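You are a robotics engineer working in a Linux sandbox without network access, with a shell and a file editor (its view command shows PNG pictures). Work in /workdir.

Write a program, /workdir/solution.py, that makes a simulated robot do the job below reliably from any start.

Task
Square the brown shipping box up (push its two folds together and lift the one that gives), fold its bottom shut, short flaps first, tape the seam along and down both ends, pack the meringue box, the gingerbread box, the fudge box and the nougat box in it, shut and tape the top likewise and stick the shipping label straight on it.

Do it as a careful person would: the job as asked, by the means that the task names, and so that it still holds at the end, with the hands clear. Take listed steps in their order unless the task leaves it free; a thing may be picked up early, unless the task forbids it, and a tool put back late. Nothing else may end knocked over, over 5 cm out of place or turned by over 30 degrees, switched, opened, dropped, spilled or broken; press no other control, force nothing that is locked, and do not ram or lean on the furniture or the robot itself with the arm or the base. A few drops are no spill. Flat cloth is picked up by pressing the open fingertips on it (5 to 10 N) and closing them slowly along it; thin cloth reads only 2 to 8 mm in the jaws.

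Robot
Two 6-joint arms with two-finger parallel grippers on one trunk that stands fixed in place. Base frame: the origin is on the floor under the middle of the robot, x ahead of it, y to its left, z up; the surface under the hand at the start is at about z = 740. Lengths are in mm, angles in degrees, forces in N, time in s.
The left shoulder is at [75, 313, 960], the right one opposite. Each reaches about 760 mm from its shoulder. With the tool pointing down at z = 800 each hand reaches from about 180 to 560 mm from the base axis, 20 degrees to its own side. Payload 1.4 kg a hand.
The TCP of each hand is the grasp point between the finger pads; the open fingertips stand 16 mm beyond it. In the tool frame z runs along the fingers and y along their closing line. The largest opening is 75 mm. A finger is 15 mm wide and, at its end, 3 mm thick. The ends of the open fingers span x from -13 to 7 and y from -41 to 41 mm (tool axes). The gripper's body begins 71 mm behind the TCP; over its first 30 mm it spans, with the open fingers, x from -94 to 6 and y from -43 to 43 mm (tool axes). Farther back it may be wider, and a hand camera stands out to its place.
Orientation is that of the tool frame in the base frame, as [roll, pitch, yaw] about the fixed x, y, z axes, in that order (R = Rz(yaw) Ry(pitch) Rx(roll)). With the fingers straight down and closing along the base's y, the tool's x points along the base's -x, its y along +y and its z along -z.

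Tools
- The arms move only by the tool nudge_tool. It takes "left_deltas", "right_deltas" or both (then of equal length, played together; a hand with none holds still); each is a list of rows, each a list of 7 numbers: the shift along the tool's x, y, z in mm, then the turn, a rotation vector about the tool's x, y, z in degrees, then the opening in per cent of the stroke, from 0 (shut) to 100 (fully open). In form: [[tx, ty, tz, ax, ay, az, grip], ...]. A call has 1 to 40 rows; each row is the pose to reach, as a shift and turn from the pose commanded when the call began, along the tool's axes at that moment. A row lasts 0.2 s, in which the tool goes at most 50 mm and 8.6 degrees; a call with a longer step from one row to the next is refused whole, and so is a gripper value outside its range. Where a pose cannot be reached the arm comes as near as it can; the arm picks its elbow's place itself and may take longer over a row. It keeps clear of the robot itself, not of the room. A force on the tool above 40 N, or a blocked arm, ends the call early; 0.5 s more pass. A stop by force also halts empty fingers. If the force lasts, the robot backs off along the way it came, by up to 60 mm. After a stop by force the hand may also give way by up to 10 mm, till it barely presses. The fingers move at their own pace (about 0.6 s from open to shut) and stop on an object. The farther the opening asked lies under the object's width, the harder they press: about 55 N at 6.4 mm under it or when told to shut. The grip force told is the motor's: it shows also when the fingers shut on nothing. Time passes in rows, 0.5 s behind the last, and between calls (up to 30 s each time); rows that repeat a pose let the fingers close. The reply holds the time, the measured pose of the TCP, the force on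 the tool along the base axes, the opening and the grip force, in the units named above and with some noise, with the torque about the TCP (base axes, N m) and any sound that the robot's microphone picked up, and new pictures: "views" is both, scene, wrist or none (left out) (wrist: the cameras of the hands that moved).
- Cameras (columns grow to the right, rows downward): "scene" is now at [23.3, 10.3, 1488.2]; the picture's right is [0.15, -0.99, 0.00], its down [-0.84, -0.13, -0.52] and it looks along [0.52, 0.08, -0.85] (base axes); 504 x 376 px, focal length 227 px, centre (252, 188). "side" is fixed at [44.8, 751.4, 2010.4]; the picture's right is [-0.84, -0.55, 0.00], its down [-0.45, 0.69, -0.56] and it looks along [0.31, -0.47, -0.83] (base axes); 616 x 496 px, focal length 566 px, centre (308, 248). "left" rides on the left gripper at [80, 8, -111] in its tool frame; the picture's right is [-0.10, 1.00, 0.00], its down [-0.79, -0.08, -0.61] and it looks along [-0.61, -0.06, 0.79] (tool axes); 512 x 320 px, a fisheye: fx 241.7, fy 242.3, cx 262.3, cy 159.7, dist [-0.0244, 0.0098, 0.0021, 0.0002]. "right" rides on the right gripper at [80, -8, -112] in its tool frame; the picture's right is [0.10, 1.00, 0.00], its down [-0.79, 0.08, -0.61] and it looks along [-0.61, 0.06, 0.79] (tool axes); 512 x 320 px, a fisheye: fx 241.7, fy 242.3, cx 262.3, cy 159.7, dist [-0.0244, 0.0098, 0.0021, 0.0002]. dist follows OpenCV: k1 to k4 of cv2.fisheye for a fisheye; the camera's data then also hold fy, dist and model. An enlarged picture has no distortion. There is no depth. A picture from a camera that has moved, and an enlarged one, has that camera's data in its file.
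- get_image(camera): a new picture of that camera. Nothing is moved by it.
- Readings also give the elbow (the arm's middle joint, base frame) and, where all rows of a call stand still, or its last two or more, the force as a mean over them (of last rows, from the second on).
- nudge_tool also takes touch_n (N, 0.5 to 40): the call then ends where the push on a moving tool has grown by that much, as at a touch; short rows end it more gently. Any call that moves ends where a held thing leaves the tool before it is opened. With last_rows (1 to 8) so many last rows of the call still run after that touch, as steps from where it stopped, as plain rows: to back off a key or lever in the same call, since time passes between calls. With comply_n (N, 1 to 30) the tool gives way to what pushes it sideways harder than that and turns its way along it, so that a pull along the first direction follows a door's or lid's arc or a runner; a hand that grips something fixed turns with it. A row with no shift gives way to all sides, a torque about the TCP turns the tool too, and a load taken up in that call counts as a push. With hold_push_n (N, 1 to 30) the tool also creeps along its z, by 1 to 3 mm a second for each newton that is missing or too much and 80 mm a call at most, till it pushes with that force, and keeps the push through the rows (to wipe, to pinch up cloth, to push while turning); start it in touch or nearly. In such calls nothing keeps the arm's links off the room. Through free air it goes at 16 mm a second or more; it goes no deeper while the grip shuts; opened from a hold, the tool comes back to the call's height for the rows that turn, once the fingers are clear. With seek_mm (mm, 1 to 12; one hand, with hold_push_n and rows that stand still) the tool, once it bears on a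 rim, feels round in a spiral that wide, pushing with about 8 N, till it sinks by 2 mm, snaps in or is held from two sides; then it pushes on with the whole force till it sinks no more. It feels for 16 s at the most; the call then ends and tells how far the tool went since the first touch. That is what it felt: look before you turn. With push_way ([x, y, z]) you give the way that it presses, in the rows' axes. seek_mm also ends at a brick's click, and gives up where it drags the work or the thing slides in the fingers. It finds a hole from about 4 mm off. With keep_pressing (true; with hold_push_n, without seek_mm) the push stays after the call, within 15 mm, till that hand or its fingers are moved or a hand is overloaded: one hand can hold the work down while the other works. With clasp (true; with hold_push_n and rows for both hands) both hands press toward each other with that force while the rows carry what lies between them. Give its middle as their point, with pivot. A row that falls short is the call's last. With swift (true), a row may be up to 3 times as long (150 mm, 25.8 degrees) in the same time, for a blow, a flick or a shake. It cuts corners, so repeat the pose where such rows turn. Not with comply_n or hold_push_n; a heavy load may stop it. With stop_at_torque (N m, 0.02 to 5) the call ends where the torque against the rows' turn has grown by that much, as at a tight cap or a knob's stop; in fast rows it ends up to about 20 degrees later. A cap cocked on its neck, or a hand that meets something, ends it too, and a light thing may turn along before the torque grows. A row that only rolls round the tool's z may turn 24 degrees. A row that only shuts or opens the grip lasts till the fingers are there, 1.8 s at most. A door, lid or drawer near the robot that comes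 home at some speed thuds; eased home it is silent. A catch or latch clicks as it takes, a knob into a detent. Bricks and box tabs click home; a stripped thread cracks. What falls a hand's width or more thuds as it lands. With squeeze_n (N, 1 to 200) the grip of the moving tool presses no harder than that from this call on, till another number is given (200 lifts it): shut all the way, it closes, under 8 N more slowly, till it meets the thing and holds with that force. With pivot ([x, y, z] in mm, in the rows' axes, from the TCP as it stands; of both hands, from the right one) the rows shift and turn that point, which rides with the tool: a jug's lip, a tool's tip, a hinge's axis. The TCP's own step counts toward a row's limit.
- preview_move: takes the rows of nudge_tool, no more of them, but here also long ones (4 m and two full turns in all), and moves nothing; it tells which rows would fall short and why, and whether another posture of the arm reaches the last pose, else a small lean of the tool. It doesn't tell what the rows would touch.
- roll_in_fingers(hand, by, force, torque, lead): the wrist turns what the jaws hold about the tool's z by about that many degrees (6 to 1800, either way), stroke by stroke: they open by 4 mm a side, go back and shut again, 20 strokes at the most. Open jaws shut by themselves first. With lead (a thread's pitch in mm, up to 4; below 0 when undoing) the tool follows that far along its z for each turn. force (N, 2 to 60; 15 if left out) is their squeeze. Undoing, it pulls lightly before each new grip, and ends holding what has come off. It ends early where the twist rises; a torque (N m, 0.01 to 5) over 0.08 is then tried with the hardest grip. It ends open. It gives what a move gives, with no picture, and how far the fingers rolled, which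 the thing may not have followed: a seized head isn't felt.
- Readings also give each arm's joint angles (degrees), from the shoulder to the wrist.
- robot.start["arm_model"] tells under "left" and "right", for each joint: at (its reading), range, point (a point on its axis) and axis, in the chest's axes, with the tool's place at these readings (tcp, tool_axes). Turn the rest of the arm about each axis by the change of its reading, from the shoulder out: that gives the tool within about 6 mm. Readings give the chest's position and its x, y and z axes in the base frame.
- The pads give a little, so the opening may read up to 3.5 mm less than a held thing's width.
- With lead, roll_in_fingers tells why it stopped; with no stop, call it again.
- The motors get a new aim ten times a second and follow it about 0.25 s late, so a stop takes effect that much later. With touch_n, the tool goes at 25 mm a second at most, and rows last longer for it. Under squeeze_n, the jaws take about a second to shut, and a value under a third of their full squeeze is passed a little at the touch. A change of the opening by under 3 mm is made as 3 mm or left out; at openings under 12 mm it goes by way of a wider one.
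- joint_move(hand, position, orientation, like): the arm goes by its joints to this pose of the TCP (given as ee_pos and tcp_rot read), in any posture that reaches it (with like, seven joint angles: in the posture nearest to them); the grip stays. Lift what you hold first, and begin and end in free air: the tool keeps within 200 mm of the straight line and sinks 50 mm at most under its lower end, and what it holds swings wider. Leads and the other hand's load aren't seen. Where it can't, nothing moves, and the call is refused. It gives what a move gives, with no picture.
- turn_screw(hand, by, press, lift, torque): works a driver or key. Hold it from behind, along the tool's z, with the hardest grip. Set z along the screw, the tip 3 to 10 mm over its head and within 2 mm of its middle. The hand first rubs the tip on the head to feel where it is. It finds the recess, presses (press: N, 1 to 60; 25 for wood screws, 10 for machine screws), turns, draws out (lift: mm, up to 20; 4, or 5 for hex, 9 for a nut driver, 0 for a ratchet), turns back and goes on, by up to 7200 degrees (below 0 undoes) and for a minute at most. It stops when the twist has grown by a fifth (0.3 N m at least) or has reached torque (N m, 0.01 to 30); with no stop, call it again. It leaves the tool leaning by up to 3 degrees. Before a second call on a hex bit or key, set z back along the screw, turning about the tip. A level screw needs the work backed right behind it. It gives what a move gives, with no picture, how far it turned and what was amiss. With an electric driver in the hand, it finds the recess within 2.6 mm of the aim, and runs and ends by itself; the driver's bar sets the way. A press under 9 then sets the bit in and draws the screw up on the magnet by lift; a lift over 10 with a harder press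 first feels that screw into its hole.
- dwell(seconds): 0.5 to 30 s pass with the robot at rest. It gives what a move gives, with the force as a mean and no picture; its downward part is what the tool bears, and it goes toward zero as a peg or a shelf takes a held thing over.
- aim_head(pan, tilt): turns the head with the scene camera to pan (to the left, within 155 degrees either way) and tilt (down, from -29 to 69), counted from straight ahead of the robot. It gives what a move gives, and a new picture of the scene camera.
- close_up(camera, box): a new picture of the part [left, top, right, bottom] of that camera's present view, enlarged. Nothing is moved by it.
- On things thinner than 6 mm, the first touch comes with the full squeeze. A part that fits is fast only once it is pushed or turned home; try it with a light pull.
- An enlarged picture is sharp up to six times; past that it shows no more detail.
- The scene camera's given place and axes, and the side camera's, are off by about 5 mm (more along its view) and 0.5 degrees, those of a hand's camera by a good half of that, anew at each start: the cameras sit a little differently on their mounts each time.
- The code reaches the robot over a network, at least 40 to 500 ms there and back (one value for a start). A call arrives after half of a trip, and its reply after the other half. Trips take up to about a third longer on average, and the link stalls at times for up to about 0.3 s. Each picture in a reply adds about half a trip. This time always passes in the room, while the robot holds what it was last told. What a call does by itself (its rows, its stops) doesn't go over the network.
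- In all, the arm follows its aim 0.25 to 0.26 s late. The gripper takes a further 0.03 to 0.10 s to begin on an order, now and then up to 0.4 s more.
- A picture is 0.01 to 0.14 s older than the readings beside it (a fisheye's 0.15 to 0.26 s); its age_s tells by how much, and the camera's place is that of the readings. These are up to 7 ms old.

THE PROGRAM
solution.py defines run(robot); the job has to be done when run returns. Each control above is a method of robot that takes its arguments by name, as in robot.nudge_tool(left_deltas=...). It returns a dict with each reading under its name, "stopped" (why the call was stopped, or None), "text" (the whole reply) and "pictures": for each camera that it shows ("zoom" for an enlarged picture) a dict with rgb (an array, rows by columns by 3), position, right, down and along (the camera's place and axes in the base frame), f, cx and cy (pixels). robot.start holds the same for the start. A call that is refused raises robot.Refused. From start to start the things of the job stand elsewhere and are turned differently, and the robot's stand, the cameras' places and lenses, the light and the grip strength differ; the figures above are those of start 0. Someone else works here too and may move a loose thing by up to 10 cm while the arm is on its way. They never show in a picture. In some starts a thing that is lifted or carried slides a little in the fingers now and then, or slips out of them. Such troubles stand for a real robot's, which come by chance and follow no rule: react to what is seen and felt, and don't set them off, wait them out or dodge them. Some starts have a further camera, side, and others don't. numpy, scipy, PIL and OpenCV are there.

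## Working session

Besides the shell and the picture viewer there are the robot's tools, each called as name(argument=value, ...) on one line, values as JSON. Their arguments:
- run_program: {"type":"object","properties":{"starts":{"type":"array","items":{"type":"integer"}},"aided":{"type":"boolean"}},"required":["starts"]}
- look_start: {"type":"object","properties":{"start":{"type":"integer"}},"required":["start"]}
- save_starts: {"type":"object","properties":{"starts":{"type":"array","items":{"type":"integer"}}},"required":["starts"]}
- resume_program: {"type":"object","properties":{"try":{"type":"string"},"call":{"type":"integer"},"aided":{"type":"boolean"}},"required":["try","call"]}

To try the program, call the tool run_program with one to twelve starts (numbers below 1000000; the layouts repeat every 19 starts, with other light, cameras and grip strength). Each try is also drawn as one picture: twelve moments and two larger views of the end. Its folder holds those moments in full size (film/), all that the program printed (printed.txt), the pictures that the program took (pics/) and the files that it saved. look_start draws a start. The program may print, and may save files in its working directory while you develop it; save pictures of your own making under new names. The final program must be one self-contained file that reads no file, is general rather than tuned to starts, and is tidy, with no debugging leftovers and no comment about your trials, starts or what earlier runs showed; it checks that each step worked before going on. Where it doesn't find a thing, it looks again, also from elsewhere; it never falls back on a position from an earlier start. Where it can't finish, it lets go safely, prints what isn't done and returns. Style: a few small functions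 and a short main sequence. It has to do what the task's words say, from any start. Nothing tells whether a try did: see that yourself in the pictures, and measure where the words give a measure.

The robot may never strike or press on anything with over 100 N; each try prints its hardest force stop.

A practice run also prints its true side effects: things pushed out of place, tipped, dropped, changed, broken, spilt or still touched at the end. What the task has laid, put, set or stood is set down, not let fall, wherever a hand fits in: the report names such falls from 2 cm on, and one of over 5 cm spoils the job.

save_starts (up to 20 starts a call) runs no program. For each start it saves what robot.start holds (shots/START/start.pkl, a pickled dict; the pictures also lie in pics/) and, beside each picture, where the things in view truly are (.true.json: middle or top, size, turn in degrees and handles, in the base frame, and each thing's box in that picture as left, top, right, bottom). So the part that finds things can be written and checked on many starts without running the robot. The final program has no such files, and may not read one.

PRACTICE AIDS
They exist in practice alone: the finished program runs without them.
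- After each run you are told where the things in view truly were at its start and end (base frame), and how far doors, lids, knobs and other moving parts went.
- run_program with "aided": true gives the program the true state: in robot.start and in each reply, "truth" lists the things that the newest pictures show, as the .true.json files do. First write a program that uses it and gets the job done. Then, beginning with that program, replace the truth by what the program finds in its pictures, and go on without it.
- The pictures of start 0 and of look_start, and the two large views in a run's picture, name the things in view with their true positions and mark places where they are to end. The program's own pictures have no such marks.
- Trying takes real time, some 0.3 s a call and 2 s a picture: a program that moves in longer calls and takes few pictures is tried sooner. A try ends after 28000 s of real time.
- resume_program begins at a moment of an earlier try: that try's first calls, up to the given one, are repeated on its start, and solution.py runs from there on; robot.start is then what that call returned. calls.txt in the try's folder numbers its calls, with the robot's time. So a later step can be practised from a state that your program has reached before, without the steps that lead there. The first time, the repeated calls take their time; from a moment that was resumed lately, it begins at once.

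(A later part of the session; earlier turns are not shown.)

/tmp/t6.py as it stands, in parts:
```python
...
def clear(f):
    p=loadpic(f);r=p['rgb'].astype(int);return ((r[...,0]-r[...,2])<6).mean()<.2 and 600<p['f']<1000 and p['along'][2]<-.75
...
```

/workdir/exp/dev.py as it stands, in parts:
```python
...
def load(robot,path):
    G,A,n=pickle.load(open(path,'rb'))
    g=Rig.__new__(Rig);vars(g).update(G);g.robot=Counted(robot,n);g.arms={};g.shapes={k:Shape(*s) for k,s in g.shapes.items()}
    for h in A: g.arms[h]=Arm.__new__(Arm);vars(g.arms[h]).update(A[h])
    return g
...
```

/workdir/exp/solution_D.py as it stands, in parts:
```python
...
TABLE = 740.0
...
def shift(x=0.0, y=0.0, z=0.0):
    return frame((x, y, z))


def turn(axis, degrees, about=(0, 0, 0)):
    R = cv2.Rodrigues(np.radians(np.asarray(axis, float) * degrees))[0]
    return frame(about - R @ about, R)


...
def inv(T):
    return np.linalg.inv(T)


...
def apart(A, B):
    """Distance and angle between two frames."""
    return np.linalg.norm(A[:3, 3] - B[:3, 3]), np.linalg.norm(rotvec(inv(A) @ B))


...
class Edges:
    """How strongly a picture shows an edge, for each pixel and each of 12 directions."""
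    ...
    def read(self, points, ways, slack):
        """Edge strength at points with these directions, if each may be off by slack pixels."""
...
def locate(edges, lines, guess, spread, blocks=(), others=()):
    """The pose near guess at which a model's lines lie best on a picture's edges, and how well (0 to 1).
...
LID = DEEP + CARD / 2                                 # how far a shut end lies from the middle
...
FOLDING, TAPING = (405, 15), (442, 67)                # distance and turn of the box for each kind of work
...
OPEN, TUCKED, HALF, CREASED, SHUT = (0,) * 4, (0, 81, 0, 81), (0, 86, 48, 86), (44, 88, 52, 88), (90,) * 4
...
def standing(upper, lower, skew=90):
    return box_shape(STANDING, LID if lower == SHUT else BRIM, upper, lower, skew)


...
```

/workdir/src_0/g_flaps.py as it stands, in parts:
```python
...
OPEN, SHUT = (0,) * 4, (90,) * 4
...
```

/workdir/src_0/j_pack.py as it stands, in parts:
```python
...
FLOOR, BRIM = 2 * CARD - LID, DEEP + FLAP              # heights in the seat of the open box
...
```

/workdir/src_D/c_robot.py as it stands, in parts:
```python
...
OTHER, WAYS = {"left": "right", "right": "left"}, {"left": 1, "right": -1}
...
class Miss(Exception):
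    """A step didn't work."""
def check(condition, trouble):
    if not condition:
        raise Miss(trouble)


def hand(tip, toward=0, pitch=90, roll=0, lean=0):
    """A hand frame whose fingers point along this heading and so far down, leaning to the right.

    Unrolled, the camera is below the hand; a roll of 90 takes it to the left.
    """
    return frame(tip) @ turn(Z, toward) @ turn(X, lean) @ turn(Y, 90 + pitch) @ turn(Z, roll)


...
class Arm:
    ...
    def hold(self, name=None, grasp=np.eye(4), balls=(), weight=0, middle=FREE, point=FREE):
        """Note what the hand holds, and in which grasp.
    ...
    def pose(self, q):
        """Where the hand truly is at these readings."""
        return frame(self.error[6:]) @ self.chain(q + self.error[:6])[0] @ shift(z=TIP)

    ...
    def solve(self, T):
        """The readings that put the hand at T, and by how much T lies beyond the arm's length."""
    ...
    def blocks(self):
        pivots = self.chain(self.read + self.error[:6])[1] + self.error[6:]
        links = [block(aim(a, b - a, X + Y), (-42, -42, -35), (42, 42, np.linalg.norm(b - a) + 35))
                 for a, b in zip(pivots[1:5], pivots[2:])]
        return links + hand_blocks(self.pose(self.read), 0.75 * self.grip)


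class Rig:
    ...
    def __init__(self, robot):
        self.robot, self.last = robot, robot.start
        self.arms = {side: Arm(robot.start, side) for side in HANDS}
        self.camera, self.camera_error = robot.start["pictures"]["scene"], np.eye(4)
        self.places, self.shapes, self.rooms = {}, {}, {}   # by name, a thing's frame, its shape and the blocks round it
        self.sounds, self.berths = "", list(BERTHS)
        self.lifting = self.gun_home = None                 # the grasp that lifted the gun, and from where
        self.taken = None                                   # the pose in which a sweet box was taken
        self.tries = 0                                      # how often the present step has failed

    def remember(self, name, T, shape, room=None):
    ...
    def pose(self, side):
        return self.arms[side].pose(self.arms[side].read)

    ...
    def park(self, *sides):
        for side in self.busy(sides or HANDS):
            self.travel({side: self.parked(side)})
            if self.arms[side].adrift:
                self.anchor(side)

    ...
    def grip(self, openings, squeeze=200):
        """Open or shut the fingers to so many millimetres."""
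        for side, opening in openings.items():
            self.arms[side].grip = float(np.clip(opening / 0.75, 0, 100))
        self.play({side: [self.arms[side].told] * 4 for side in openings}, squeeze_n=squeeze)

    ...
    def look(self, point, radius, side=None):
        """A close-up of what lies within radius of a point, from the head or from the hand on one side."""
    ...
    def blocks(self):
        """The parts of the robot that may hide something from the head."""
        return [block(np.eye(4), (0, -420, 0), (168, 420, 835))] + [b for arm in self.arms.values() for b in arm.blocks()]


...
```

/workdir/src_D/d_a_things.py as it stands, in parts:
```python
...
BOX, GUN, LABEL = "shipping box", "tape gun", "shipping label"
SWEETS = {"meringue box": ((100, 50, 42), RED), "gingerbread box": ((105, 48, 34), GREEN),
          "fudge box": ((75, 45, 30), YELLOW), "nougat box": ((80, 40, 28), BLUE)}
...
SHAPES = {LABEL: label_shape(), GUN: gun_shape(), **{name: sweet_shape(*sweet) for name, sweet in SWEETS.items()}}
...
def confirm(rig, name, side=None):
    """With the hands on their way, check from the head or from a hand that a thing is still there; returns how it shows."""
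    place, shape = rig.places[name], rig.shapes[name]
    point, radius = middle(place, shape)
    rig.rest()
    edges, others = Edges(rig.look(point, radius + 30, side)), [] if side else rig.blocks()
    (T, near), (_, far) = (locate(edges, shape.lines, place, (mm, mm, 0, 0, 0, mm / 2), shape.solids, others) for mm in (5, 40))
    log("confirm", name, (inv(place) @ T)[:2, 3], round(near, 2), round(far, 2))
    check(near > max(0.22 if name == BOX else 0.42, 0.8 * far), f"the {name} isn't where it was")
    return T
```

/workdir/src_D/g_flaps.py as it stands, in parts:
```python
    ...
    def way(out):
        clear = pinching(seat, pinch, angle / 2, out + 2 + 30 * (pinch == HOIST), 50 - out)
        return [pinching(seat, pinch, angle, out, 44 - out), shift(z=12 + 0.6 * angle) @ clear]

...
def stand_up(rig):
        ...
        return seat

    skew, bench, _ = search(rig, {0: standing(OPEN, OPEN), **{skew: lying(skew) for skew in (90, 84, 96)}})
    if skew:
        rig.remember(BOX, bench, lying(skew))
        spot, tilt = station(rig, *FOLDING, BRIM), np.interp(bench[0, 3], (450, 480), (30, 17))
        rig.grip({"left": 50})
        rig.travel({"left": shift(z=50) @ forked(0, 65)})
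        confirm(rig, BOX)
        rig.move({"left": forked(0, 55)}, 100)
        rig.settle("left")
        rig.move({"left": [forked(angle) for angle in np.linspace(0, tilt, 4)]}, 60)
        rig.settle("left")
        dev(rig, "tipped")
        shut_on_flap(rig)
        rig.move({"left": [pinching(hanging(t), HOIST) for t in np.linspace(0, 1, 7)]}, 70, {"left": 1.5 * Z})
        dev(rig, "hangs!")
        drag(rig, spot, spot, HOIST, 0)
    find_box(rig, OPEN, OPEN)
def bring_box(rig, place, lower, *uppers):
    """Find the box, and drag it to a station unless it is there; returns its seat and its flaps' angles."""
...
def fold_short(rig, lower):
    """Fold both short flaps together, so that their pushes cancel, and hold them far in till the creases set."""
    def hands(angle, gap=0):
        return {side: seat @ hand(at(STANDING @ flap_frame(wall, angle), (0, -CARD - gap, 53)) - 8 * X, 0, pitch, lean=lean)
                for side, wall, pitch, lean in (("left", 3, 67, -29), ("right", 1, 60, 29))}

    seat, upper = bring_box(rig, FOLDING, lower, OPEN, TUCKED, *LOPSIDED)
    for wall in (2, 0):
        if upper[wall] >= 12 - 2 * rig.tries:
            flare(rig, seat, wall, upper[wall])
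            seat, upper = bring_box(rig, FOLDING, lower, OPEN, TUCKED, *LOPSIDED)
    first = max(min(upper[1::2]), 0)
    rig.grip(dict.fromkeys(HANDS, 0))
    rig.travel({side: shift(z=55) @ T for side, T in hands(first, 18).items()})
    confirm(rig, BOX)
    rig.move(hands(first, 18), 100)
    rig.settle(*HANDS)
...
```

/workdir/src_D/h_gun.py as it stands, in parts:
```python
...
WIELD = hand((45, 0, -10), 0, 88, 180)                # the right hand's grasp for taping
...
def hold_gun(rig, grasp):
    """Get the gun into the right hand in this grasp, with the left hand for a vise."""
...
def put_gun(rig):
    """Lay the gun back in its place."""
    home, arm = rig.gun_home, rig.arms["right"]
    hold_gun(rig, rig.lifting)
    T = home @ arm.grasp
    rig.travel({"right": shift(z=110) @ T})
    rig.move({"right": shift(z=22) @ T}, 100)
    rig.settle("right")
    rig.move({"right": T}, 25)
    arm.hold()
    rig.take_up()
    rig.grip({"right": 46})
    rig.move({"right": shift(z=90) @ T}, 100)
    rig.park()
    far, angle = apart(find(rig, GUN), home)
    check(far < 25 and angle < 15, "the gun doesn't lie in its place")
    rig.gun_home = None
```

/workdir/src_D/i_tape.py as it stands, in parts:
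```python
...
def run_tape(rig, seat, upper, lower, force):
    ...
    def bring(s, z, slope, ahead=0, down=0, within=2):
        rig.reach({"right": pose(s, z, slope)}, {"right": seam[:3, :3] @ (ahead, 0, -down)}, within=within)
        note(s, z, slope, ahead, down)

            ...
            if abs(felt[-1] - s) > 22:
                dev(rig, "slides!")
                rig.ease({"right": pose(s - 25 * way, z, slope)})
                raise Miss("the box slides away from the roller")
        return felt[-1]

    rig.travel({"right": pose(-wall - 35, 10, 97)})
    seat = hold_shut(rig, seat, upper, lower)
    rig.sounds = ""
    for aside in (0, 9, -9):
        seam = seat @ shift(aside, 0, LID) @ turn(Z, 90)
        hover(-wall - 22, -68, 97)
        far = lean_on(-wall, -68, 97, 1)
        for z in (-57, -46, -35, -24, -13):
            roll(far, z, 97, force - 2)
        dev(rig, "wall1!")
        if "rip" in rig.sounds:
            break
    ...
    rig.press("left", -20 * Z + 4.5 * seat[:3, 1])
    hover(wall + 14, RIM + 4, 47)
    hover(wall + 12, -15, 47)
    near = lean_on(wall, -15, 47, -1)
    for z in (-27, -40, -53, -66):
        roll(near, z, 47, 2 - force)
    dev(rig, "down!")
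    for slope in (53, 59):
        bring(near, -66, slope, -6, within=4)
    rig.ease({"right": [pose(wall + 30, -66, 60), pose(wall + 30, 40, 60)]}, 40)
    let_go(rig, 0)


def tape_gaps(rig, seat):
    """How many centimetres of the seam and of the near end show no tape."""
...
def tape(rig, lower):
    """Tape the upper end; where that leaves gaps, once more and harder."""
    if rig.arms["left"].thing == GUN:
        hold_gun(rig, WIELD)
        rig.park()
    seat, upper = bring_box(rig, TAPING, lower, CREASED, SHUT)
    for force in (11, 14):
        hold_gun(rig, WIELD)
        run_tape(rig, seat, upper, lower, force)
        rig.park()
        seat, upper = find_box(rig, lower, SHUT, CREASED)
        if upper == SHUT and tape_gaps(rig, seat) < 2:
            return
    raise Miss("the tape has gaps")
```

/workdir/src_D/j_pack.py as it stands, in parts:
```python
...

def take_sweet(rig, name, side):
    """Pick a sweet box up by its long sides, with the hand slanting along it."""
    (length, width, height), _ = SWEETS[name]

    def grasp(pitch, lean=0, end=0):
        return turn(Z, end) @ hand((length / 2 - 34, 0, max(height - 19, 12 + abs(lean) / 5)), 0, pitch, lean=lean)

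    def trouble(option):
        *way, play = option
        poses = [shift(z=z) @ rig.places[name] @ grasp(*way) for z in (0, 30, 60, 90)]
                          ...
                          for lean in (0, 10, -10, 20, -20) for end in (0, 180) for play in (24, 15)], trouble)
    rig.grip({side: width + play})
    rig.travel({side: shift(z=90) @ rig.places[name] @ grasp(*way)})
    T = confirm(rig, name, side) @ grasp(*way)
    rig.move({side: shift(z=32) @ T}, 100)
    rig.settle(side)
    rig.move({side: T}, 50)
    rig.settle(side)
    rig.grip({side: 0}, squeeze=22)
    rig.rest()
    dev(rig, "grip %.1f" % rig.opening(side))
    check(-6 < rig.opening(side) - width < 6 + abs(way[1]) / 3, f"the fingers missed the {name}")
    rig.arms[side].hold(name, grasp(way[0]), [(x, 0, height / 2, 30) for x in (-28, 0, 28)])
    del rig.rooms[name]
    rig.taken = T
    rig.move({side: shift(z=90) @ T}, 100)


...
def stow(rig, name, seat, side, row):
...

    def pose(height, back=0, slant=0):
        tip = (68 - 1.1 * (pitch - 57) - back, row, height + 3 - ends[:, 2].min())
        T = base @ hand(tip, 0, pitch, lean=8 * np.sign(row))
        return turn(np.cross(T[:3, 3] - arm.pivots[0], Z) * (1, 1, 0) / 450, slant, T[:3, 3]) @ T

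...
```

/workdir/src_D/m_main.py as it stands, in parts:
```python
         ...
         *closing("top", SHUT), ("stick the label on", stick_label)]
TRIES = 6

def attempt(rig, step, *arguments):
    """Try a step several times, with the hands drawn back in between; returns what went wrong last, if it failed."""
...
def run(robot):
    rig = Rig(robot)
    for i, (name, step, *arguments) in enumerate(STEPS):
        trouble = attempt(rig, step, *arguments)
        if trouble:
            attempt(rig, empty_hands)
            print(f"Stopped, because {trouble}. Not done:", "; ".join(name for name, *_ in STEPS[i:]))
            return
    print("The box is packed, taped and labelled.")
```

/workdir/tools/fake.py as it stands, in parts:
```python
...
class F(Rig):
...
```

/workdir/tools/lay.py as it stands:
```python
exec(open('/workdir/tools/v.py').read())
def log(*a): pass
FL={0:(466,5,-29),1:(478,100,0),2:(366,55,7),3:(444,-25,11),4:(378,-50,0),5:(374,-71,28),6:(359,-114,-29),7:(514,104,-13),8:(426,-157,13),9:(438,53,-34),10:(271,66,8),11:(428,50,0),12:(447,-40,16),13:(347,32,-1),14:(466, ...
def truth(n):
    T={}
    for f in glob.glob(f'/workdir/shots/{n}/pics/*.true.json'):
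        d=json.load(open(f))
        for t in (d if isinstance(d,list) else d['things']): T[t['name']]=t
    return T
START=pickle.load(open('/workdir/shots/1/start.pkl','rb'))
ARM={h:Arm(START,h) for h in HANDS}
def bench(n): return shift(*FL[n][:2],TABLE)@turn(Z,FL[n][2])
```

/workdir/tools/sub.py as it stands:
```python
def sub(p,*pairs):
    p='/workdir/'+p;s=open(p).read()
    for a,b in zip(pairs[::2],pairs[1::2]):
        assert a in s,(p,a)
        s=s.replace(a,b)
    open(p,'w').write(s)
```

```bash
cd /workdir; cat > /tmp/e5.py <<'EOF'
exec(open('/workdir/tools/sub.py').read())
sub('src/c_robot.py','''        self.tries = 0                                      # how often the present step has failed
''','''        self.rolled = False                                 # whether the last run of tape got to its end
        self.tries, self.doubts = 0, []                     # how often this step has failed, and where it missed a thing
''')
sub('src/d_a_things.py','''    """With the hands on their way, check from the head or from a hand that a thing is still there; returns how it shows."""
''','''    """With the hands on their way, check from the head or from a hand that a thing is still there; returns how it shows.

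    Where it was missed twice and then found again, the hands merely spoil the view.
    """
''')
sub('src/d_a_things.py','''    check(near > max(0.22 if name == BOX else 0.42, 0.8 * far), f"the {name} isn't where it was")
    return T''','''    if near > max(0.22 if name == BOX else 0.42, 0.8 * far):
        return T
    rig.doubts.append(place)
    check(sum(apart(place, doubted)[0] < 8 for doubted in rig.doubts) > 2, f"the {name} isn't where it was")
    return place''')
sub('src/g_flaps.py','if upper[wall] >= 12 - 2 * rig.tries:','if upper[wall] >= 12 - 12 * rig.tries:')
sub('src/i_tape.py','''    rig.sounds = ""
''','''    rig.sounds, rig.rolled = "", False
''')
sub('src/i_tape.py','''        bring(near, -66, slope, -6, within=4)
''','''        bring(near, -66, slope, -6, within=4)
    rig.rolled = True
''')
sub('src/i_tape.py','''    if rig.arms["left"].thing == GUN:
        hold_gun(rig, WIELD)
        rig.park()
    seat, upper = bring_box(rig, TAPING, lower, CREASED, SHUT)
    for force in (11, 14):
''','''    def done():
        return rig.rolled and upper == SHUT and tape_gaps(rig, seat) < 2

    if rig.arms["left"].thing == GUN:
        hold_gun(rig, WIELD)
        rig.park()
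    seat, upper = bring_box(rig, TAPING, lower, CREASED, SHUT)
    for force in (11, 14):
        if done():
            return
''')
sub('src/i_tape.py','''        if upper == SHUT and tape_gaps(rig, seat) < 2:
            return
    raise Miss("the tape has gaps")''','''    check(done(), "the tape has gaps")''')
sub('src/h_gun.py','''    rig.gun_home = None
''','''    rig.gun_home, rig.rolled = None, False
''')
sub('src/m_main.py','TRIES = 6','TRIES = 9')
sub('src/m_main.py','''        trouble = attempt(rig, step, *arguments)
        if trouble:''','''        rig.doubts.clear()
        trouble = attempt(rig, step, *arguments)
        if trouble:''')
sub('src/j_pack.py','rig.grip({side: 0}, squeeze=22)','rig.grip({side: 0}, squeeze=36 if rig.tries else 22)')
sub('src/j_pack.py','''    rig.arms[side].hold(name, grasp(way[0]), [(x, 0, height / 2, 30) for x in (-28, 0, 28)])
''','''    bear_sweet(rig, name, side, grasp(way[0]))
''')
sub('src/j_pack.py','''def take_sweet(rig, name, side):
''','''def bear_sweet(rig, name, side, grasp):
    rig.arms[side].hold(name, grasp, [(x, 0, SWEETS[name][0][2] / 2, 30) for x in (-28, 0, 28)])


def see_sweet(rig, name, side):
    """Check that a held sweet box hasn't swung down between the pads."""
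    def fit(grasp):
        return locate(edges, shape.lines, T @ inv(grasp), (7, 7, 7, 0, 6, 0), shape.solids, rig.blocks())[1]

    arm, shape, T = rig.arms[side], SHAPES[name], rig.pose(side)
    edges = Edges(rig.look(T[:3, 3], 110))
    swung = max((arm.grasp @ turn(Y, angle, -8 * Z) for angle in (34, 46, 58)), key=fit)
    log("swung", round(fit(arm.grasp), 2), round(fit(swung), 2))
    if fit(swung) > max(fit(arm.grasp) + 0.12, 0.45):
        bear_sweet(rig, name, side, swung)
        raise Miss(f"the {name} has swung down in the fingers")


def take_sweet(rig, name, side):
''')
sub('src/j_pack.py','''    def pose(height, back=0, slant=0):
        tip = (68 - 1.1 * (pitch - 57) - back, row, height + 3 - ends[:, 2].min())
''','''    def pose(height, back=0, slant=0):
        tip = (68 - 1.1 * (pitch - 57) - back, row * (0.7 if back else 1), height + 3 - ends[:, 2].min())
''')
sub('src/j_pack.py','''    confirm(rig, BOX)
    for T in way:''','''    confirm(rig, BOX)
    see_sweet(rig, name, side)
    for T in way:''')
EOF
python3 /tmp/e5.py; cat > /tmp/h3.py <<'EOF'
exec(open('/workdir/tools/fake.py').read())
import json,sys
def pic(f):
    j=json.load(open(f[:-4]+'.json'));p={k:np.array(v) if isinstance(v,list) else v for k,v in j.items()};p['rgb']=cv2.imread(f)[:,:,::-1].copy();return p
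def log(*a): OUT.append(a)
shape=standing(OPEN,SHUT)
for d in sorted(glob.glob('/workdir/runs/117_*'))[int(sys.argv[1])::2]:
    calls=[l.split() for l in open(d+'/calls.txt')];cu=[c for c in calls if c[3]=='close_up']
    z=sorted(glob.glob(d+'/pics/*_zoom.png'),key=lambda f:int(f.split('/')[-1].split('_')[0]))
    hand_cam=[json.load(open(f[:-4]+'.json'))['position'][0]>100 for f in z]
    idx=[i for i in range(3,len(z)-1) if hand_cam[i] and not hand_cam[i+1] and 16<float(cu[i+1][1])-float(cu[i][1])<40]
    names=list(SWEETS);rows=[]
    for i in idx:
        p0=pic(z[i-2]);p=pic(z[i+1])
        seat,f0=locate(Edges(p0),shape.lines,shift(412,0,TABLE+LID)@turn(Z,14),(20,50,0,0,0,7),shape.solids)
        if f0<0.38: continue
        side='left' if json.load(open(z[i][:-4]+'.json'))['position'][1]>0 else 'right'
        best=[]
        for name in (names[:2] if side=='left' else names[2:]):
          for row in (38,-38):
            OUT=[];(L,W,H),_=SWEETS[name];g=F(START['pictures']['scene'],[p]);arm=g.arms[side];gp=60
            grasp=hand((L/2-34,0,max(H-19,12)),0,gp)
            T=shift(z=-4)@seat@turn(Z,-90*WAYS[side])@hand((68-1.1*(gp-57)-20,row,BRIM+23+grasp[2,3]),0,gp,lean=8*np.sign(row))
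            arm.read=arm.solve(T)[0];arm.grip=0;bear_sweet(g,name,side,grasp)
            try: see_sweet(g,name,side);r=''
            except Miss: r='SWUNG'
            best.append((max(OUT[0][1:]),name[:3],row,*map(float,OUT[0][1:]),r))
        print(d[-3:],cu[i+1][0],max(best)[1:],[b[1:] for b in best if b[-1] and b!=max(best)],flush=True)
EOF
(timeout 150 python3 /tmp/h3.py 0 > /tmp/o0 2>&1 & timeout 150 python3 /tmp/h3.py 1 > /tmp/o1 2>&1; wait); cat /tmp/o0 /tmp/o1
```

```text
380 717 ('mer', 38, 0.7599999904632568, 0.6000000238418579, '') []
380 777 ('gin', -38, 0.75, 0.5299999713897705, '') [('mer', 38, 0.4099999964237213, 0.6100000143051147, 'SWUNG'), ('gin', 38, 0.3700000047683716, 0.5199999809265137, 'SWUNG')]
380 813 ('fud', 38, 0.8199999928474426, 0.550000011920929, '') []
380 851 ('nou', -38, 0.8100000023841858, 0.5699999928474426, '') [('fud', 38, 0.27000001072883606, 0.49000000953674316, 'SWUNG'), ('nou', 38, 0.3400000035762787, 0.5099999904632568, 'SWUNG')]
384 623 ('mer', 38, 0.8199999928474426, 0.6299999952316284, '') []
384 664 ('gin', -38, 0.7099999785423279, 0.5400000214576721, '') []
384 702 ('fud', 38, 0.699999988079071, 0.5, '') []
384 743 ('nou', -38, 0.8199999928474426, 0.5, '') [('fud', 38, 0.27000001072883606, 0.47999998927116394, 'SWUNG'), ('nou', 38, 0.3100000023841858, 0.46000000834465027, 'SWUNG')]
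386 683 ('gin', 38, 0.7900000214576721, 0.7099999785423279, '') []
386 715 ('gin', 38, 0.6000000238418579, 0.8799999952316284, 'SWUNG') [('mer', 38, 0.6200000047683716, 0.8500000238418579, 'SWUNG')]
386 812 ('mer', 38, 0.5899999737739563, 0.7900000214576721, 'SWUNG') [('gin', 38, 0.5799999833106995, 0.7699999809265137, 'SWUNG')]
390 732 ('gin', 38, 0.7099999785423279, 0.6700000166893005, '') []
390 770 ('gin', -38, 0.7699999809265137, 0.5299999713897705, '') []
390 809 ('fud', 38, 0.75, 0.550000011920929, '') []
390 851 ('nou', -38, 0.6100000143051147, 0.7300000190734863, 'SWUNG') []
394 671 ('mer', 38, 0.8500000238418579, 0.6200000047683716, '') []
394 706 ('gin', -38, 0.7400000095367432, 0.5899999737739563, '') [('mer', 38, 0.36000001430511475, 0.5699999928474426, 'SWUNG'), ('gin', 38, 0.36000001430511475, 0.6000000238418579, 'SWUNG')]
394 748 ('fud', 38, 0.7599999904632568, 0.5099999904632568, '') []
394 790 ('nou', -38, 0.8199999928474426, 0.550000011920929, '') [('fud', 38, 0.27000001072883606, 0.46000000834465027, 'SWUNG'), ('nou', 38, 0.30000001192092896, 0.46000000834465027, 'SWUNG')]
396 675 ('mer', 38, 0.800000011920929, 0.5899999737739563, '') []
396 711 ('gin', -38, 0.550000011920929, 0.41999998688697815, '') []
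396 728 ('gin', -38, 0.7099999785423279, 0.7200000286102295, '') [('mer', 38, 0.36000001430511475, 0.5400000214576721, 'SWUNG'), ('gin', 38, 0.28999999165534973, 0.5299999713897705, 'SWUNG')]
396 768 ('fud', 38, 0.699999988079071, 0.5199999809265137, '') []
396 809 ('nou', -38, 0.699999988079071, 0.6499999761581421, '') []
382 666 ('gin', 38, 0.7699999809265137, 0.6299999952316284, '') []
382 705 ('gin', -38, 0.7400000095367432, 0.5400000214576721, '') []
382 742 ('fud', 38, 0.6299999952316284, 0.6700000166893005, '') []
382 783 ('nou', -38, 0.8299999833106995, 0.6200000047683716, '') []
385 671 ('gin', 38, 0.8199999928474426, 0.6399999856948853, '') []
385 710 ('gin', -38, 0.7400000095367432, 0.5400000214576721, '') [('mer', 38, 0.3799999952316284, 0.5199999809265137, 'SWUNG'), ('gin', 38, 0.4000000059604645, 0.5899999737739563, 'SWUNG')]
385 751 ('fud', 38, 0.7799999713897705, 0.5400000214576721, '') []
385 789 ('nou', -38, 0.8500000238418579, 0.5799999833106995, '') []
387 1302 ('gin', 38, 0.8799999952316284, 0.7300000190734863, '') []
387 1339 ('gin', -38, 0.7699999809265137, 0.550000011920929, '') [('mer', 38, 0.4099999964237213, 0.5699999928474426, 'SWUNG'), ('gin', 38, 0.3799999952316284, 0.6299999952316284, 'SWUNG')]
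387 1378 ('fud', 38, 0.7300000190734863, 0.6000000238418579, '') []
387 1418 ('nou', -38, 0.8100000023841858, 0.6000000238418579, '') []
393 676 ('mer', 38, 0.8100000023841858, 0.699999988079071, '') []
393 710 ('gin', -38, 0.7400000095367432, 0.5, '') [('mer', 38, 0.38999998569488525, 0.6000000238418579, 'SWUNG')]
393 750 ('fud', 38, 0.7300000190734863, 0.5899999737739563, '') []
393 785 ('nou', -38, 0.8600000143051147, 0.6299999952316284, '') [('fud', 38, 0.33000001311302185, 0.47999998927116394, 'SWUNG'), ('nou', 38, 0.3199999928474426, 0.5099999904632568, 'SWUNG')]
395 646 ('mer', 38, 0.8100000023841858, 0.6499999761581421, '') []
398 635 ('mer', 38, 0.8299999833106995, 0.6499999761581421, '') []
398 675 ('gin', -38, 0.7599999904632568, 0.5299999713897705, '') [('mer', 38, 0.41999998688697815, 0.6200000047683716, 'SWUNG'), ('gin', 38, 0.4000000059604645, 0.5899999737739563, 'SWUNG')]
398 713 ('fud', 38, 0.8299999833106995, 0.5400000214576721, '') []
398 749 ('nou', -38, 0.8399999737739563, 0.6200000047683716, '') [('fud', 38, 0.30000001192092896, 0.5099999904632568, 'SWUNG'), ('nou', 38, 0.3100000023841858, 0.5, 'SWUNG')]
```

```bash
cd /workdir; ls; grep -n "see_sweet\|bear_sweet" -r src; diff -r src src_D | head -200
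```

```text
__pycache__
cache
d.sh
exp
l.sh
m.sh
mk.sh
pics
runs
shots
solution.py
src
src_0
src_098
src_C
src_D
start0
tools
view
src/j_pack.py:9:def bear_sweet(rig, name, side, grasp):
src/j_pack.py:13:def see_sweet(rig, name, side):
src/j_pack.py:23:        bear_sweet(rig, name, side, swung)
src/j_pack.py:52:    bear_sweet(rig, name, side, grasp(way[0]))
src/j_pack.py:86:    see_sweet(rig, name, side)
diff -r src/c_robot.py src_D/c_robot.py
230,231c230
<         self.rolled = False                                 # whether the last run of tape got to its end
<         self.tries, self.doubts = 0, []                     # how often this step has failed, and where it missed a thing
---
>         self.tries = 0                                      # how often the present step has failed
diff -r src/d_a_things.py src_D/d_a_things.py
119,122c119
<     """With the hands on their way, check from the head or from a hand that a thing is still there; returns how it shows.
< 
<     Where it was missed twice and then found again, the hands merely spoil the view.
<     """
---
>     """With the hands on their way, check from the head or from a hand that a thing is still there; returns how it shows."""
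129,133c126,127
<     if near > max(0.22 if name == BOX else 0.42, 0.8 * far):
<         return T
<     rig.doubts.append(place)
<     check(sum(apart(place, doubted)[0] < 8 for doubted in rig.doubts) > 2, f"the {name} isn't where it was")
<     return place
---
>     check(near > max(0.22 if name == BOX else 0.42, 0.8 * far), f"the {name} isn't where it was")
>     return T
diff -r src/g_flaps.py src_D/g_flaps.py
127c127
<         if upper[wall] >= 12 - 12 * rig.tries:
---
>         if upper[wall] >= 12 - 2 * rig.tries:
diff -r src/h_gun.py src_D/h_gun.py
101c101
<     rig.gun_home, rig.rolled = None, False
---
>     rig.gun_home = None
diff -r src/i_tape.py src_D/i_tape.py
105c105
<     rig.sounds, rig.rolled = "", False
---
>     rig.sounds = ""
142d141
<     rig.rolled = True
160,162d158
<     def done():
<         return rig.rolled and upper == SHUT and tape_gaps(rig, seat) < 2
< 
168,169d163
<         if done():
<             return
174c168,170
<     check(done(), "the tape has gaps")
---
>         if upper == SHUT and tape_gaps(rig, seat) < 2:
>             return
>     raise Miss("the tape has gaps")
diff -r src/j_pack.py src_D/j_pack.py
9,26d8
< def bear_sweet(rig, name, side, grasp):
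<     rig.arms[side].hold(name, grasp, [(x, 0, SWEETS[name][0][2] / 2, 30) for x in (-28, 0, 28)])
< 
< 
< def see_sweet(rig, name, side):
<     """Check that a held sweet box hasn't swung down between the pads."""
<     def fit(grasp):
<         return locate(edges, shape.lines, T @ inv(grasp), (7, 7, 7, 0, 6, 0), shape.solids, rig.blocks())[1]
< 
<     arm, shape, T = rig.arms[side], SHAPES[name], rig.pose(side)
<     edges = Edges(rig.look(T[:3, 3], 110))
<     swung = max((arm.grasp @ turn(Y, angle, -8 * Z) for angle in (34, 46, 58)), key=fit)
<     log("swung", round(fit(arm.grasp), 2), round(fit(swung), 2))
<     if fit(swung) > max(fit(arm.grasp) + 0.12, 0.45):
<         bear_sweet(rig, name, side, swung)
<         raise Miss(f"the {name} has swung down in the fingers")
< 
< 
48c30
<     rig.grip({side: 0}, squeeze=36 if rig.tries else 22)
---
>     rig.grip({side: 0}, squeeze=22)
52c34
<     bear_sweet(rig, name, side, grasp(way[0]))
---
>     rig.arms[side].hold(name, grasp(way[0]), [(x, 0, height / 2, 30) for x in (-28, 0, 28)])
78c60
<         tip = (68 - 1.1 * (pitch - 57) - back, row * (0.7 if back else 1), height + 3 - ends[:, 2].min())
---
>         tip = (68 - 1.1 * (pitch - 57) - back, row, height + 3 - ends[:, 2].min())
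86d67
<     see_sweet(rig, name, side)
diff -r src/m_main.py src_D/m_main.py
30c30
< TRIES = 9
---
> TRIES = 6
61d60
<         rig.doubts.clear()
```

```bash
cd /workdir; cat tools/dry.py
```

```text
exec(open('/workdir/tools/lay.py').read())
import collections,inspect,os
GUNS={6:(389,-410,18),7:(387,-248,20),8:(486,-410,-6),9:(413,-232,-4),12:(420,-330,0),17:(505,-290,0)}
for n in range(114,124):
    s,r,z,w,q=pickle.load(open(f'/workdir/runs/085_start{n}/out.pkl','rb'))
    if n%19 in GUNS:
        G=locate(Edges(z[2]),SHAPES[GUN].lines,spot(z[2],SHAPES[GUN])[0][0],(8,8,0,0,0,8),SHAPES[GUN].solids)[0];GUNS[n%19]=(*G[:2,3],heading(G[:3,0]))
EASEL=670
def layout(n):
    T=truth(n);L={}
    for k in SWEETS: L[k]=shift(*T[k]['centre'][:2],TABLE)@turn(Z,T[k]['yaw'])
    L[LABEL]=shift(*T[LABEL]['centre'])@turn(Z,T[LABEL]['yaw']+90)
    g=GUNS.get(n) or (*T['red tape gun']['handles'][0][:2],T['red tape gun']['yaw'])
    L[GUN]=shift(*g[:2],TABLE+29)@turn(Z,g[2]);return L
def dev(*a): pass
def unreach(*a): pass
def check(*a): pass
def confirm(rig,name,*a): return rig.places[name]
def find(rig,name): return rig.places[name]
def find_lying(rig,skews):
    if skews==SKEWS: return rig.places[BOX],(90 if rig.erected else 3)
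    if skews[0]==55: rig.erected=True
    return rig.places[BOX],skews[0]
def search(rig,shapes): return (OPEN if OPEN in shapes else 96),rig.places[BOX],None
def find_box(rig,lower,*ups):
    upper=ups[0] if len(ups)!=2 or ups[0]==SHUT else ups[1] if ups[1] in(HALF,CREASED) else ups[0]
    S=rig.places[BOX]@shift(z=TABLE+(LID if lower==SHUT else BRIM)-rig.places[BOX][2,3])
    return rig.remember(BOX,S,standing(upper,lower),[box_room(upper)]),upper
def see_gun(rig,side): return rig.pose(side)@inv(rig.arms[side].grasp)
def tape_gaps(rig,*a):
    rig.tg=getattr(rig,'tg',0)+(rig.step[1:5]=='turn');return 20*(rig.step[1:5]=='turn' and rig.tg>1)
def how_turned(rig):
    rig.ht=getattr(rig,'ht',-1)+1
    if rig.ht==1: rig.places[BOX]=rig.places[BOX]@shift(y=-13)
    return rig.ht,rig.places[BOX]
def label_shows(rig,g,s):
    rig.ls=getattr(rig,'ls',0)+1
    return g,0.7*(rig.ls>2)
class Dry(Rig):
    def __init__(s,n):
        s.robot=type('R',(),{'start':START});Rig.__init__(s,s.robot);s.erected=False;s.worst={};s.step='';s.notes=[]
        for a in s.arms.values(): a.read=a.goal=a.told=PARKED.copy()
        for k,T in layout(n).items(): s.remember(k,T,SHAPES[k])
        s.remember(BOX,bench(n),lying(3))
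    def rest(s,*a): pass
    def take_up(s): pass
    def settle(s,*a): pass
    def bear(s,p,f): s.move(p);return dict.fromkeys(p,np.eye(4))
    def touch(s,p): s.move(p);return dict.fromkeys(p,1)
    def grip(s,o,squeeze=0):
        for h,v in o.items(): s.arms[h].grip=v/.75
    def bad(s,k,v,lim):
        if v<lim:
            f=[f for f in inspect.stack(0) if 'src/' in f.filename and 'c_robot' not in f.filename][0]
            key=(s.step,k)
            if v<s.worst.get(key,(99,))[0]: s.worst[key]=(v,f'{f.function}:{f.lineno}')
    def play(s,commands,**o):
        for i in range(len(next(iter(commands.values())))):
            for h in commands: s.arms[h].read=QS[h].pop(0)
            B={h:a.balls(a.read) for h,a in s.arms.items()}
            for h in commands:
                a=s.arms[h];b=B[h]
                for k,bl in s.rooms.items():
                    if k not in(BOX,a.thing,s.target) or 0: s.bad(h[0]+'-'+k[:3],clearance(b,bl),6)
                s.bad(h[0]+'-easel',clearance(b,[block(shift(EASEL,0,TABLE)@turn(Y,30),(0,-450,0),(300,450,300))]),0)
                s.bad(h[0]+'-trunk',a.leeway(a.read),5)
                s.bad(h[0]+'-limit',np.minimum(a.read-a.limits[0],a.limits[1]-a.read).min(),2)
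                s.bad(h[0]+'-table',(b[:,2]-b[:,3])[:len(b)-len(a.held)].min()-TABLE,-16)
            l,r=(B[h][:len(B[h])-len(s.arms[h].held)] for h in HANDS)
            s.bad('arms',(np.linalg.norm(l[:,None,:3]-r[:,:3],axis=2)-l[:,3:]-r[:,3]).min(),10)
        for h in commands: s.arms[h].told=commands[h][-1]
QS={h:[] for h in HANDS};RIG=[None]
_cmd,_solve=Arm.command,Arm.solve
def command(a,q):
    QS['left' if a is RIG[0].arms['left'] else 'right'].append(q);return _cmd(a,q)
Arm.command=command
def unreach(side,miss,*q):
    RIG[0].bad('reach',-miss,-1)
def log(*a):
    if not isinstance(a[0],str): return
    if a[0] in('room','terms') and len(RIG[0].notes)<4: RIG[0].notes.append(' '.join(map(str,a[1:])))
    if a[0]=='easiest' and a[-1]>float(os.environ.get('E',12)): RIG[0].notes.append('%s %s %.0f'%(RIG[0].step,*a[2:]))
def dry(n,steps):
    g=RIG[0]=Dry(n)
    for i,(name,step,*a) in enumerate(STEPS):
        if i<3 or i>max(steps): continue
        g.step='%d%s'%(i,step.__name__[:6]);g.target={pack:a and a[0],stick_label:LABEL,tape:GUN,put_gun:GUN}.get(step)
        if i in steps: step(g,*a)
        else:
            if step==square_up: g.remember(BOX,g.places[BOX]@shift(y=-146),lying(90))
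            elif step==pack: g.rooms.pop(a[0])
            elif step!=put_gun: g.remember(BOX,station(g,*(TAPING if step in(fold_long,tape,turn_over) else FOLDING),BRIM if i<9 else LID),standing(OPEN,OPEN),[box_room()])
    return g
if __name__=='__main__' and len(sys.argv)>1:
    for n in eval(sys.argv[1]):
        g=dry(n,eval(sys.argv[2]) if len(sys.argv)>2 else range(30))
        print(n,'; '.join(f'{s} {k} {v:.0f} {w}' for (s,k),(v,w) in g.worst.items()),g.notes or '',flush=True)
```

```bash
cd /workdir; cat src/m_main.py; cat src/j_pack.py; for d in runs/117_*; do echo $d $(wc -l < $d/calls.txt) $(tail -1 $d/calls.txt | cut -c1-60) $(ls $d/pics | wc -l) $(stat -c %y $d/calls.txt | cut -c12-19); done
```

```text
# ---------------------------------------------------------------- the job

def look_round(rig):
    """Park the arms, learn the head's height over the table from the flat box, and find the things."""
    for side in HANDS:
        rig.anchor(side)
    rig.swing(dict.fromkeys(HANDS, PARKED))
    rig.camera = rig.note(rig.robot.aim_head(pan=0, tilt=55))["pictures"]["scene"]
    bench, _ = find_lying(rig, (3,))
    shape = lying(2)
    seen, _ = locate(Edges(rig.look(bench[:3, 3], 165)), shape.lines, bench, (12, 12, 18, 1, 1, 1), shape.solids, rig.blocks())
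    rig.camera_error = shift(z=TABLE - seen[2, 3]) @ rig.camera_error
    log("camera z", TABLE - seen[2, 3])
    pictures = survey(rig)
    for name in SHAPES:
        if not pick_out(rig, name, pictures):
            find(rig, name)


def closing(end, lower):
    return [(f"fold the {end}'s short flaps", fold_short, lower), (f"fold the {end}'s long flaps", fold_long, lower),
            (f"tape the {end}", tape, lower), ("put the tape gun back", put_gun)]


STEPS = [("find the things", look_round), *((f"calibrate the {side} arm", calibrate, side) for side in HANDS),
         ("square the box up", square_up), ("stand it bottom up", stand_up), *closing("bottom", OPEN),
         ("turn the box over", turn_over), *((f"pack the {name}", pack, name) for name in SWEETS),
         *closing("top", SHUT), ("stick the label on", stick_label)]
TRIES = 9


def attempt(rig, step, *arguments):
    """Try a step several times, with the hands drawn back in between; returns what went wrong last, if it failed."""
    for tries in range(TRIES):
        rig.tries = tries
        try:
            step(rig, *arguments)
            return None
        except (Miss, rig.robot.Refused, ValueError, cv2.error) as miss:
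            log("MISS", step.__name__, miss)
            trouble = str(miss)
            print(f"Trouble at {rig.last['time']:.0f} s: {trouble}.")
        if step is not Rig.withdraw:
            attempt(rig, Rig.withdraw)
    return trouble


def empty_hands(rig):
    """Put back what the hands still carry."""
    for side, arm in rig.arms.items():
        if arm.thing in SWEETS:
            put_back(rig, side)
        if arm.thing == GUN:
            put_gun(rig)


def run(robot):
    rig = Rig(robot)
    for i, (name, step, *arguments) in enumerate(STEPS):
        rig.doubts.clear()
        trouble = attempt(rig, step, *arguments)
        if trouble:
            attempt(rig, empty_hands)
            print(f"Stopped, because {trouble}. Not done:", "; ".join(name for name, *_ in STEPS[i:]))
            return
    print("The box is packed, taped and labelled.")

# ---------------------------------------------------------------- packing

# Each hand packs two things side by side in the half of the box that is farther from it.
BERTHS = (("left", 38), ("left", -38), ("right", 38), ("right", -38))
FLOOR = 2 * CARD - LID                                # the height of the box's floor in its seat


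def bear_sweet(rig, name, side, grasp):
    rig.arms[side].hold(name, grasp, [(x, 0, SWEETS[name][0][2] / 2, 30) for x in (-28, 0, 28)])


def see_sweet(rig, name, side):
    """Check that a held sweet box hasn't swung down between the pads."""
    def fit(grasp):
        return locate(edges, shape.lines, T @ inv(grasp), (7, 7, 7, 0, 6, 0), shape.solids, rig.blocks())[1]

    arm, shape, T = rig.arms[side], SHAPES[name], rig.pose(side)
    edges = Edges(rig.look(T[:3, 3], 110))
    swung = max((arm.grasp @ turn(Y, angle, -8 * Z) for angle in (34, 46, 58)), key=fit)
    log("swung", round(fit(arm.grasp), 2), round(fit(swung), 2))
    if fit(swung) > max(fit(arm.grasp) + 0.12, 0.45):
        bear_sweet(rig, name, side, swung)
        raise Miss(f"the {name} has swung down in the fingers")


def take_sweet(rig, name, side):
    """Pick a sweet box up by its long sides, with the hand slanting along it."""
    (length, width, height), _ = SWEETS[name]

    def grasp(pitch, lean=0, end=0):
        return turn(Z, end) @ hand((length / 2 - 34, 0, max(height - 19, 12 + abs(lean) / 5)), 0, pitch, lean=lean)

    def trouble(option):
        *way, play = option
        poses = [shift(z=z) @ rig.places[name] @ grasp(*way) for z in (0, 30, 60, 90)]
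        return 1.6 * rig.trouble(side, poses, rig.around(name), width + play) + abs(way[1]) / 2 + (24 - play) / 3

    *way, play = easiest([(pitch, lean, end, play) for pitch in (57, 63, 51, 70, 45, 78, 39, 86)
                          for lean in (0, 10, -10, 20, -20) for end in (0, 180) for play in (24, 15)], trouble)
    rig.grip({side: width + play})
    rig.travel({side: shift(z=90) @ rig.places[name] @ grasp(*way)})
    T = confirm(rig, name, side) @ grasp(*way)
    rig.move({side: shift(z=32) @ T}, 100)
    rig.settle(side)
    rig.move({side: T}, 50)
    rig.settle(side)
    rig.grip({side: 0}, squeeze=36 if rig.tries else 22)
    rig.rest()
    dev(rig, "grip %.1f" % rig.opening(side))
    check(-6 < rig.opening(side) - width < 6 + abs(way[1]) / 3, f"the fingers missed the {name}")
    bear_sweet(rig, name, side, grasp(way[0]))
    del rig.rooms[name]
    rig.taken = T
    rig.move({side: shift(z=90) @ T}, 100)


def put_back(rig, side):
    """Set a held sweet box down where it was taken, to take it anew."""
    rig.travel({side: shift(z=90) @ rig.taken})
    rig.move({side: shift(z=25) @ rig.taken}, 100)
    rig.settle(side)
    rig.move({side: rig.taken}, 25)
    rig.grip({side: rig.opening(side) + 24})
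    rig.arms[side].hold()
    rig.move({side: shift(z=90) @ rig.taken}, 100)
    rig.park()


def stow(rig, name, seat, side, row):
    """Set a held sweet box down in its berth; the slanting hand only just fits in."""
    (length, width, _), _ = SWEETS[name]
    base, arm = seat @ turn(Z, -90 * WAYS[side]), rig.arms[side]
    pitch = np.clip(-np.degrees(np.arcsin(arm.grasp[2, 2])), 53, 63)
    ends = at(hand((0, 0, 0), 0, pitch) @ inv(arm.grasp), [(-length / 2, 0, 0), (length / 2, 0, 0)])

    def pose(height, back=0, slant=0):
        tip = (68 - 1.1 * (pitch - 57) - back, row * (0.7 if back else 1), height + 3 - ends[:, 2].min())
        T = base @ hand(tip, 0, pitch, lean=8 * np.sign(row))
        return turn(np.cross(T[:3, 3] - arm.pivots[0], Z) * (1, 1, 0) / 450, slant, T[:3, 3]) @ T

    slant = easiest((0, 5, 10, 15, 20), lambda slant: arm.strain(pose(BRIM + 20, 20, slant)))
    way = [pose(BRIM + 20, 20, slant), pose(BRIM - 45, 4, slant / 3), pose(BRIM - 110), pose(FLOOR + 12)]
    rig.travel({side: way[0]})
    confirm(rig, BOX)
    see_sweet(rig, name, side)
    for T in way:
        rig.move({side: T}, 60)
        rig.settle(side)
        dev(rig, "in")
    rig.move({side: pose(FLOOR - 2 + ends[:, 2].min() + arm.grasp[2, 3])}, 25)
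    rig.rest()
    high = rig.pose(side)[2, 3] - pose(FLOOR)[2, 3]
    dev(rig, "down! %.1f" % high)
    landed = abs(rig.opening(side) - width) < 8 and high < 15
    if landed:
        rig.grip({side: width + 9})
        arm.hold()
    rig.move({side: way[2::-1]}, 80)
    check(landed, f"the {name} didn't get down to the box's floor")


def pack(rig, name):
    for side in HANDS:
        if rig.arms[side].thing == name:
            put_back(rig, side)
    seat, _ = bring_box(rig, FOLDING, SHUT, OPEN)
    y = find(rig, name)[1, 3]
    berth = max(rig.berths, key=lambda berth: WAYS[berth[0]] * y)
    take_sweet(rig, name, berth[0])
    stow(rig, name, seat, *berth)
    rig.berths.remove(berth)
    rig.park()
runs/117_start380 1284 1284 2426.7 s close_up 256 00:00:00
runs/117_start382 1204 1204 2367.5 s close_up 246 00:00:00
runs/117_start384 1182 1182 2727.2 s close_up 240 00:00:00
runs/117_start385 1235 1235 2423.8 s close_up 256 00:00:00
runs/117_start386 845 845 1663.6 s nudge_tool 188 00:00:00
runs/117_start387 2052 2052 4282.1 s close_up 338 00:00:00
runs/117_start390 1277 1277 2837.4 s close_up 264 00:00:00
runs/117_start393 1189 1189 2370.6 s close_up 248 00:00:00
runs/117_start394 1225 1225 2646.2 s close_up 240 00:00:00
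runs/117_start395 1197 1197 2276.6 s close_up 246 00:00:00
runs/117_start396 1218 1218 2375.3 s close_up 250 00:00:00
runs/117_start398 1183 1183 2396.8 s close_up 240 00:00:00
```

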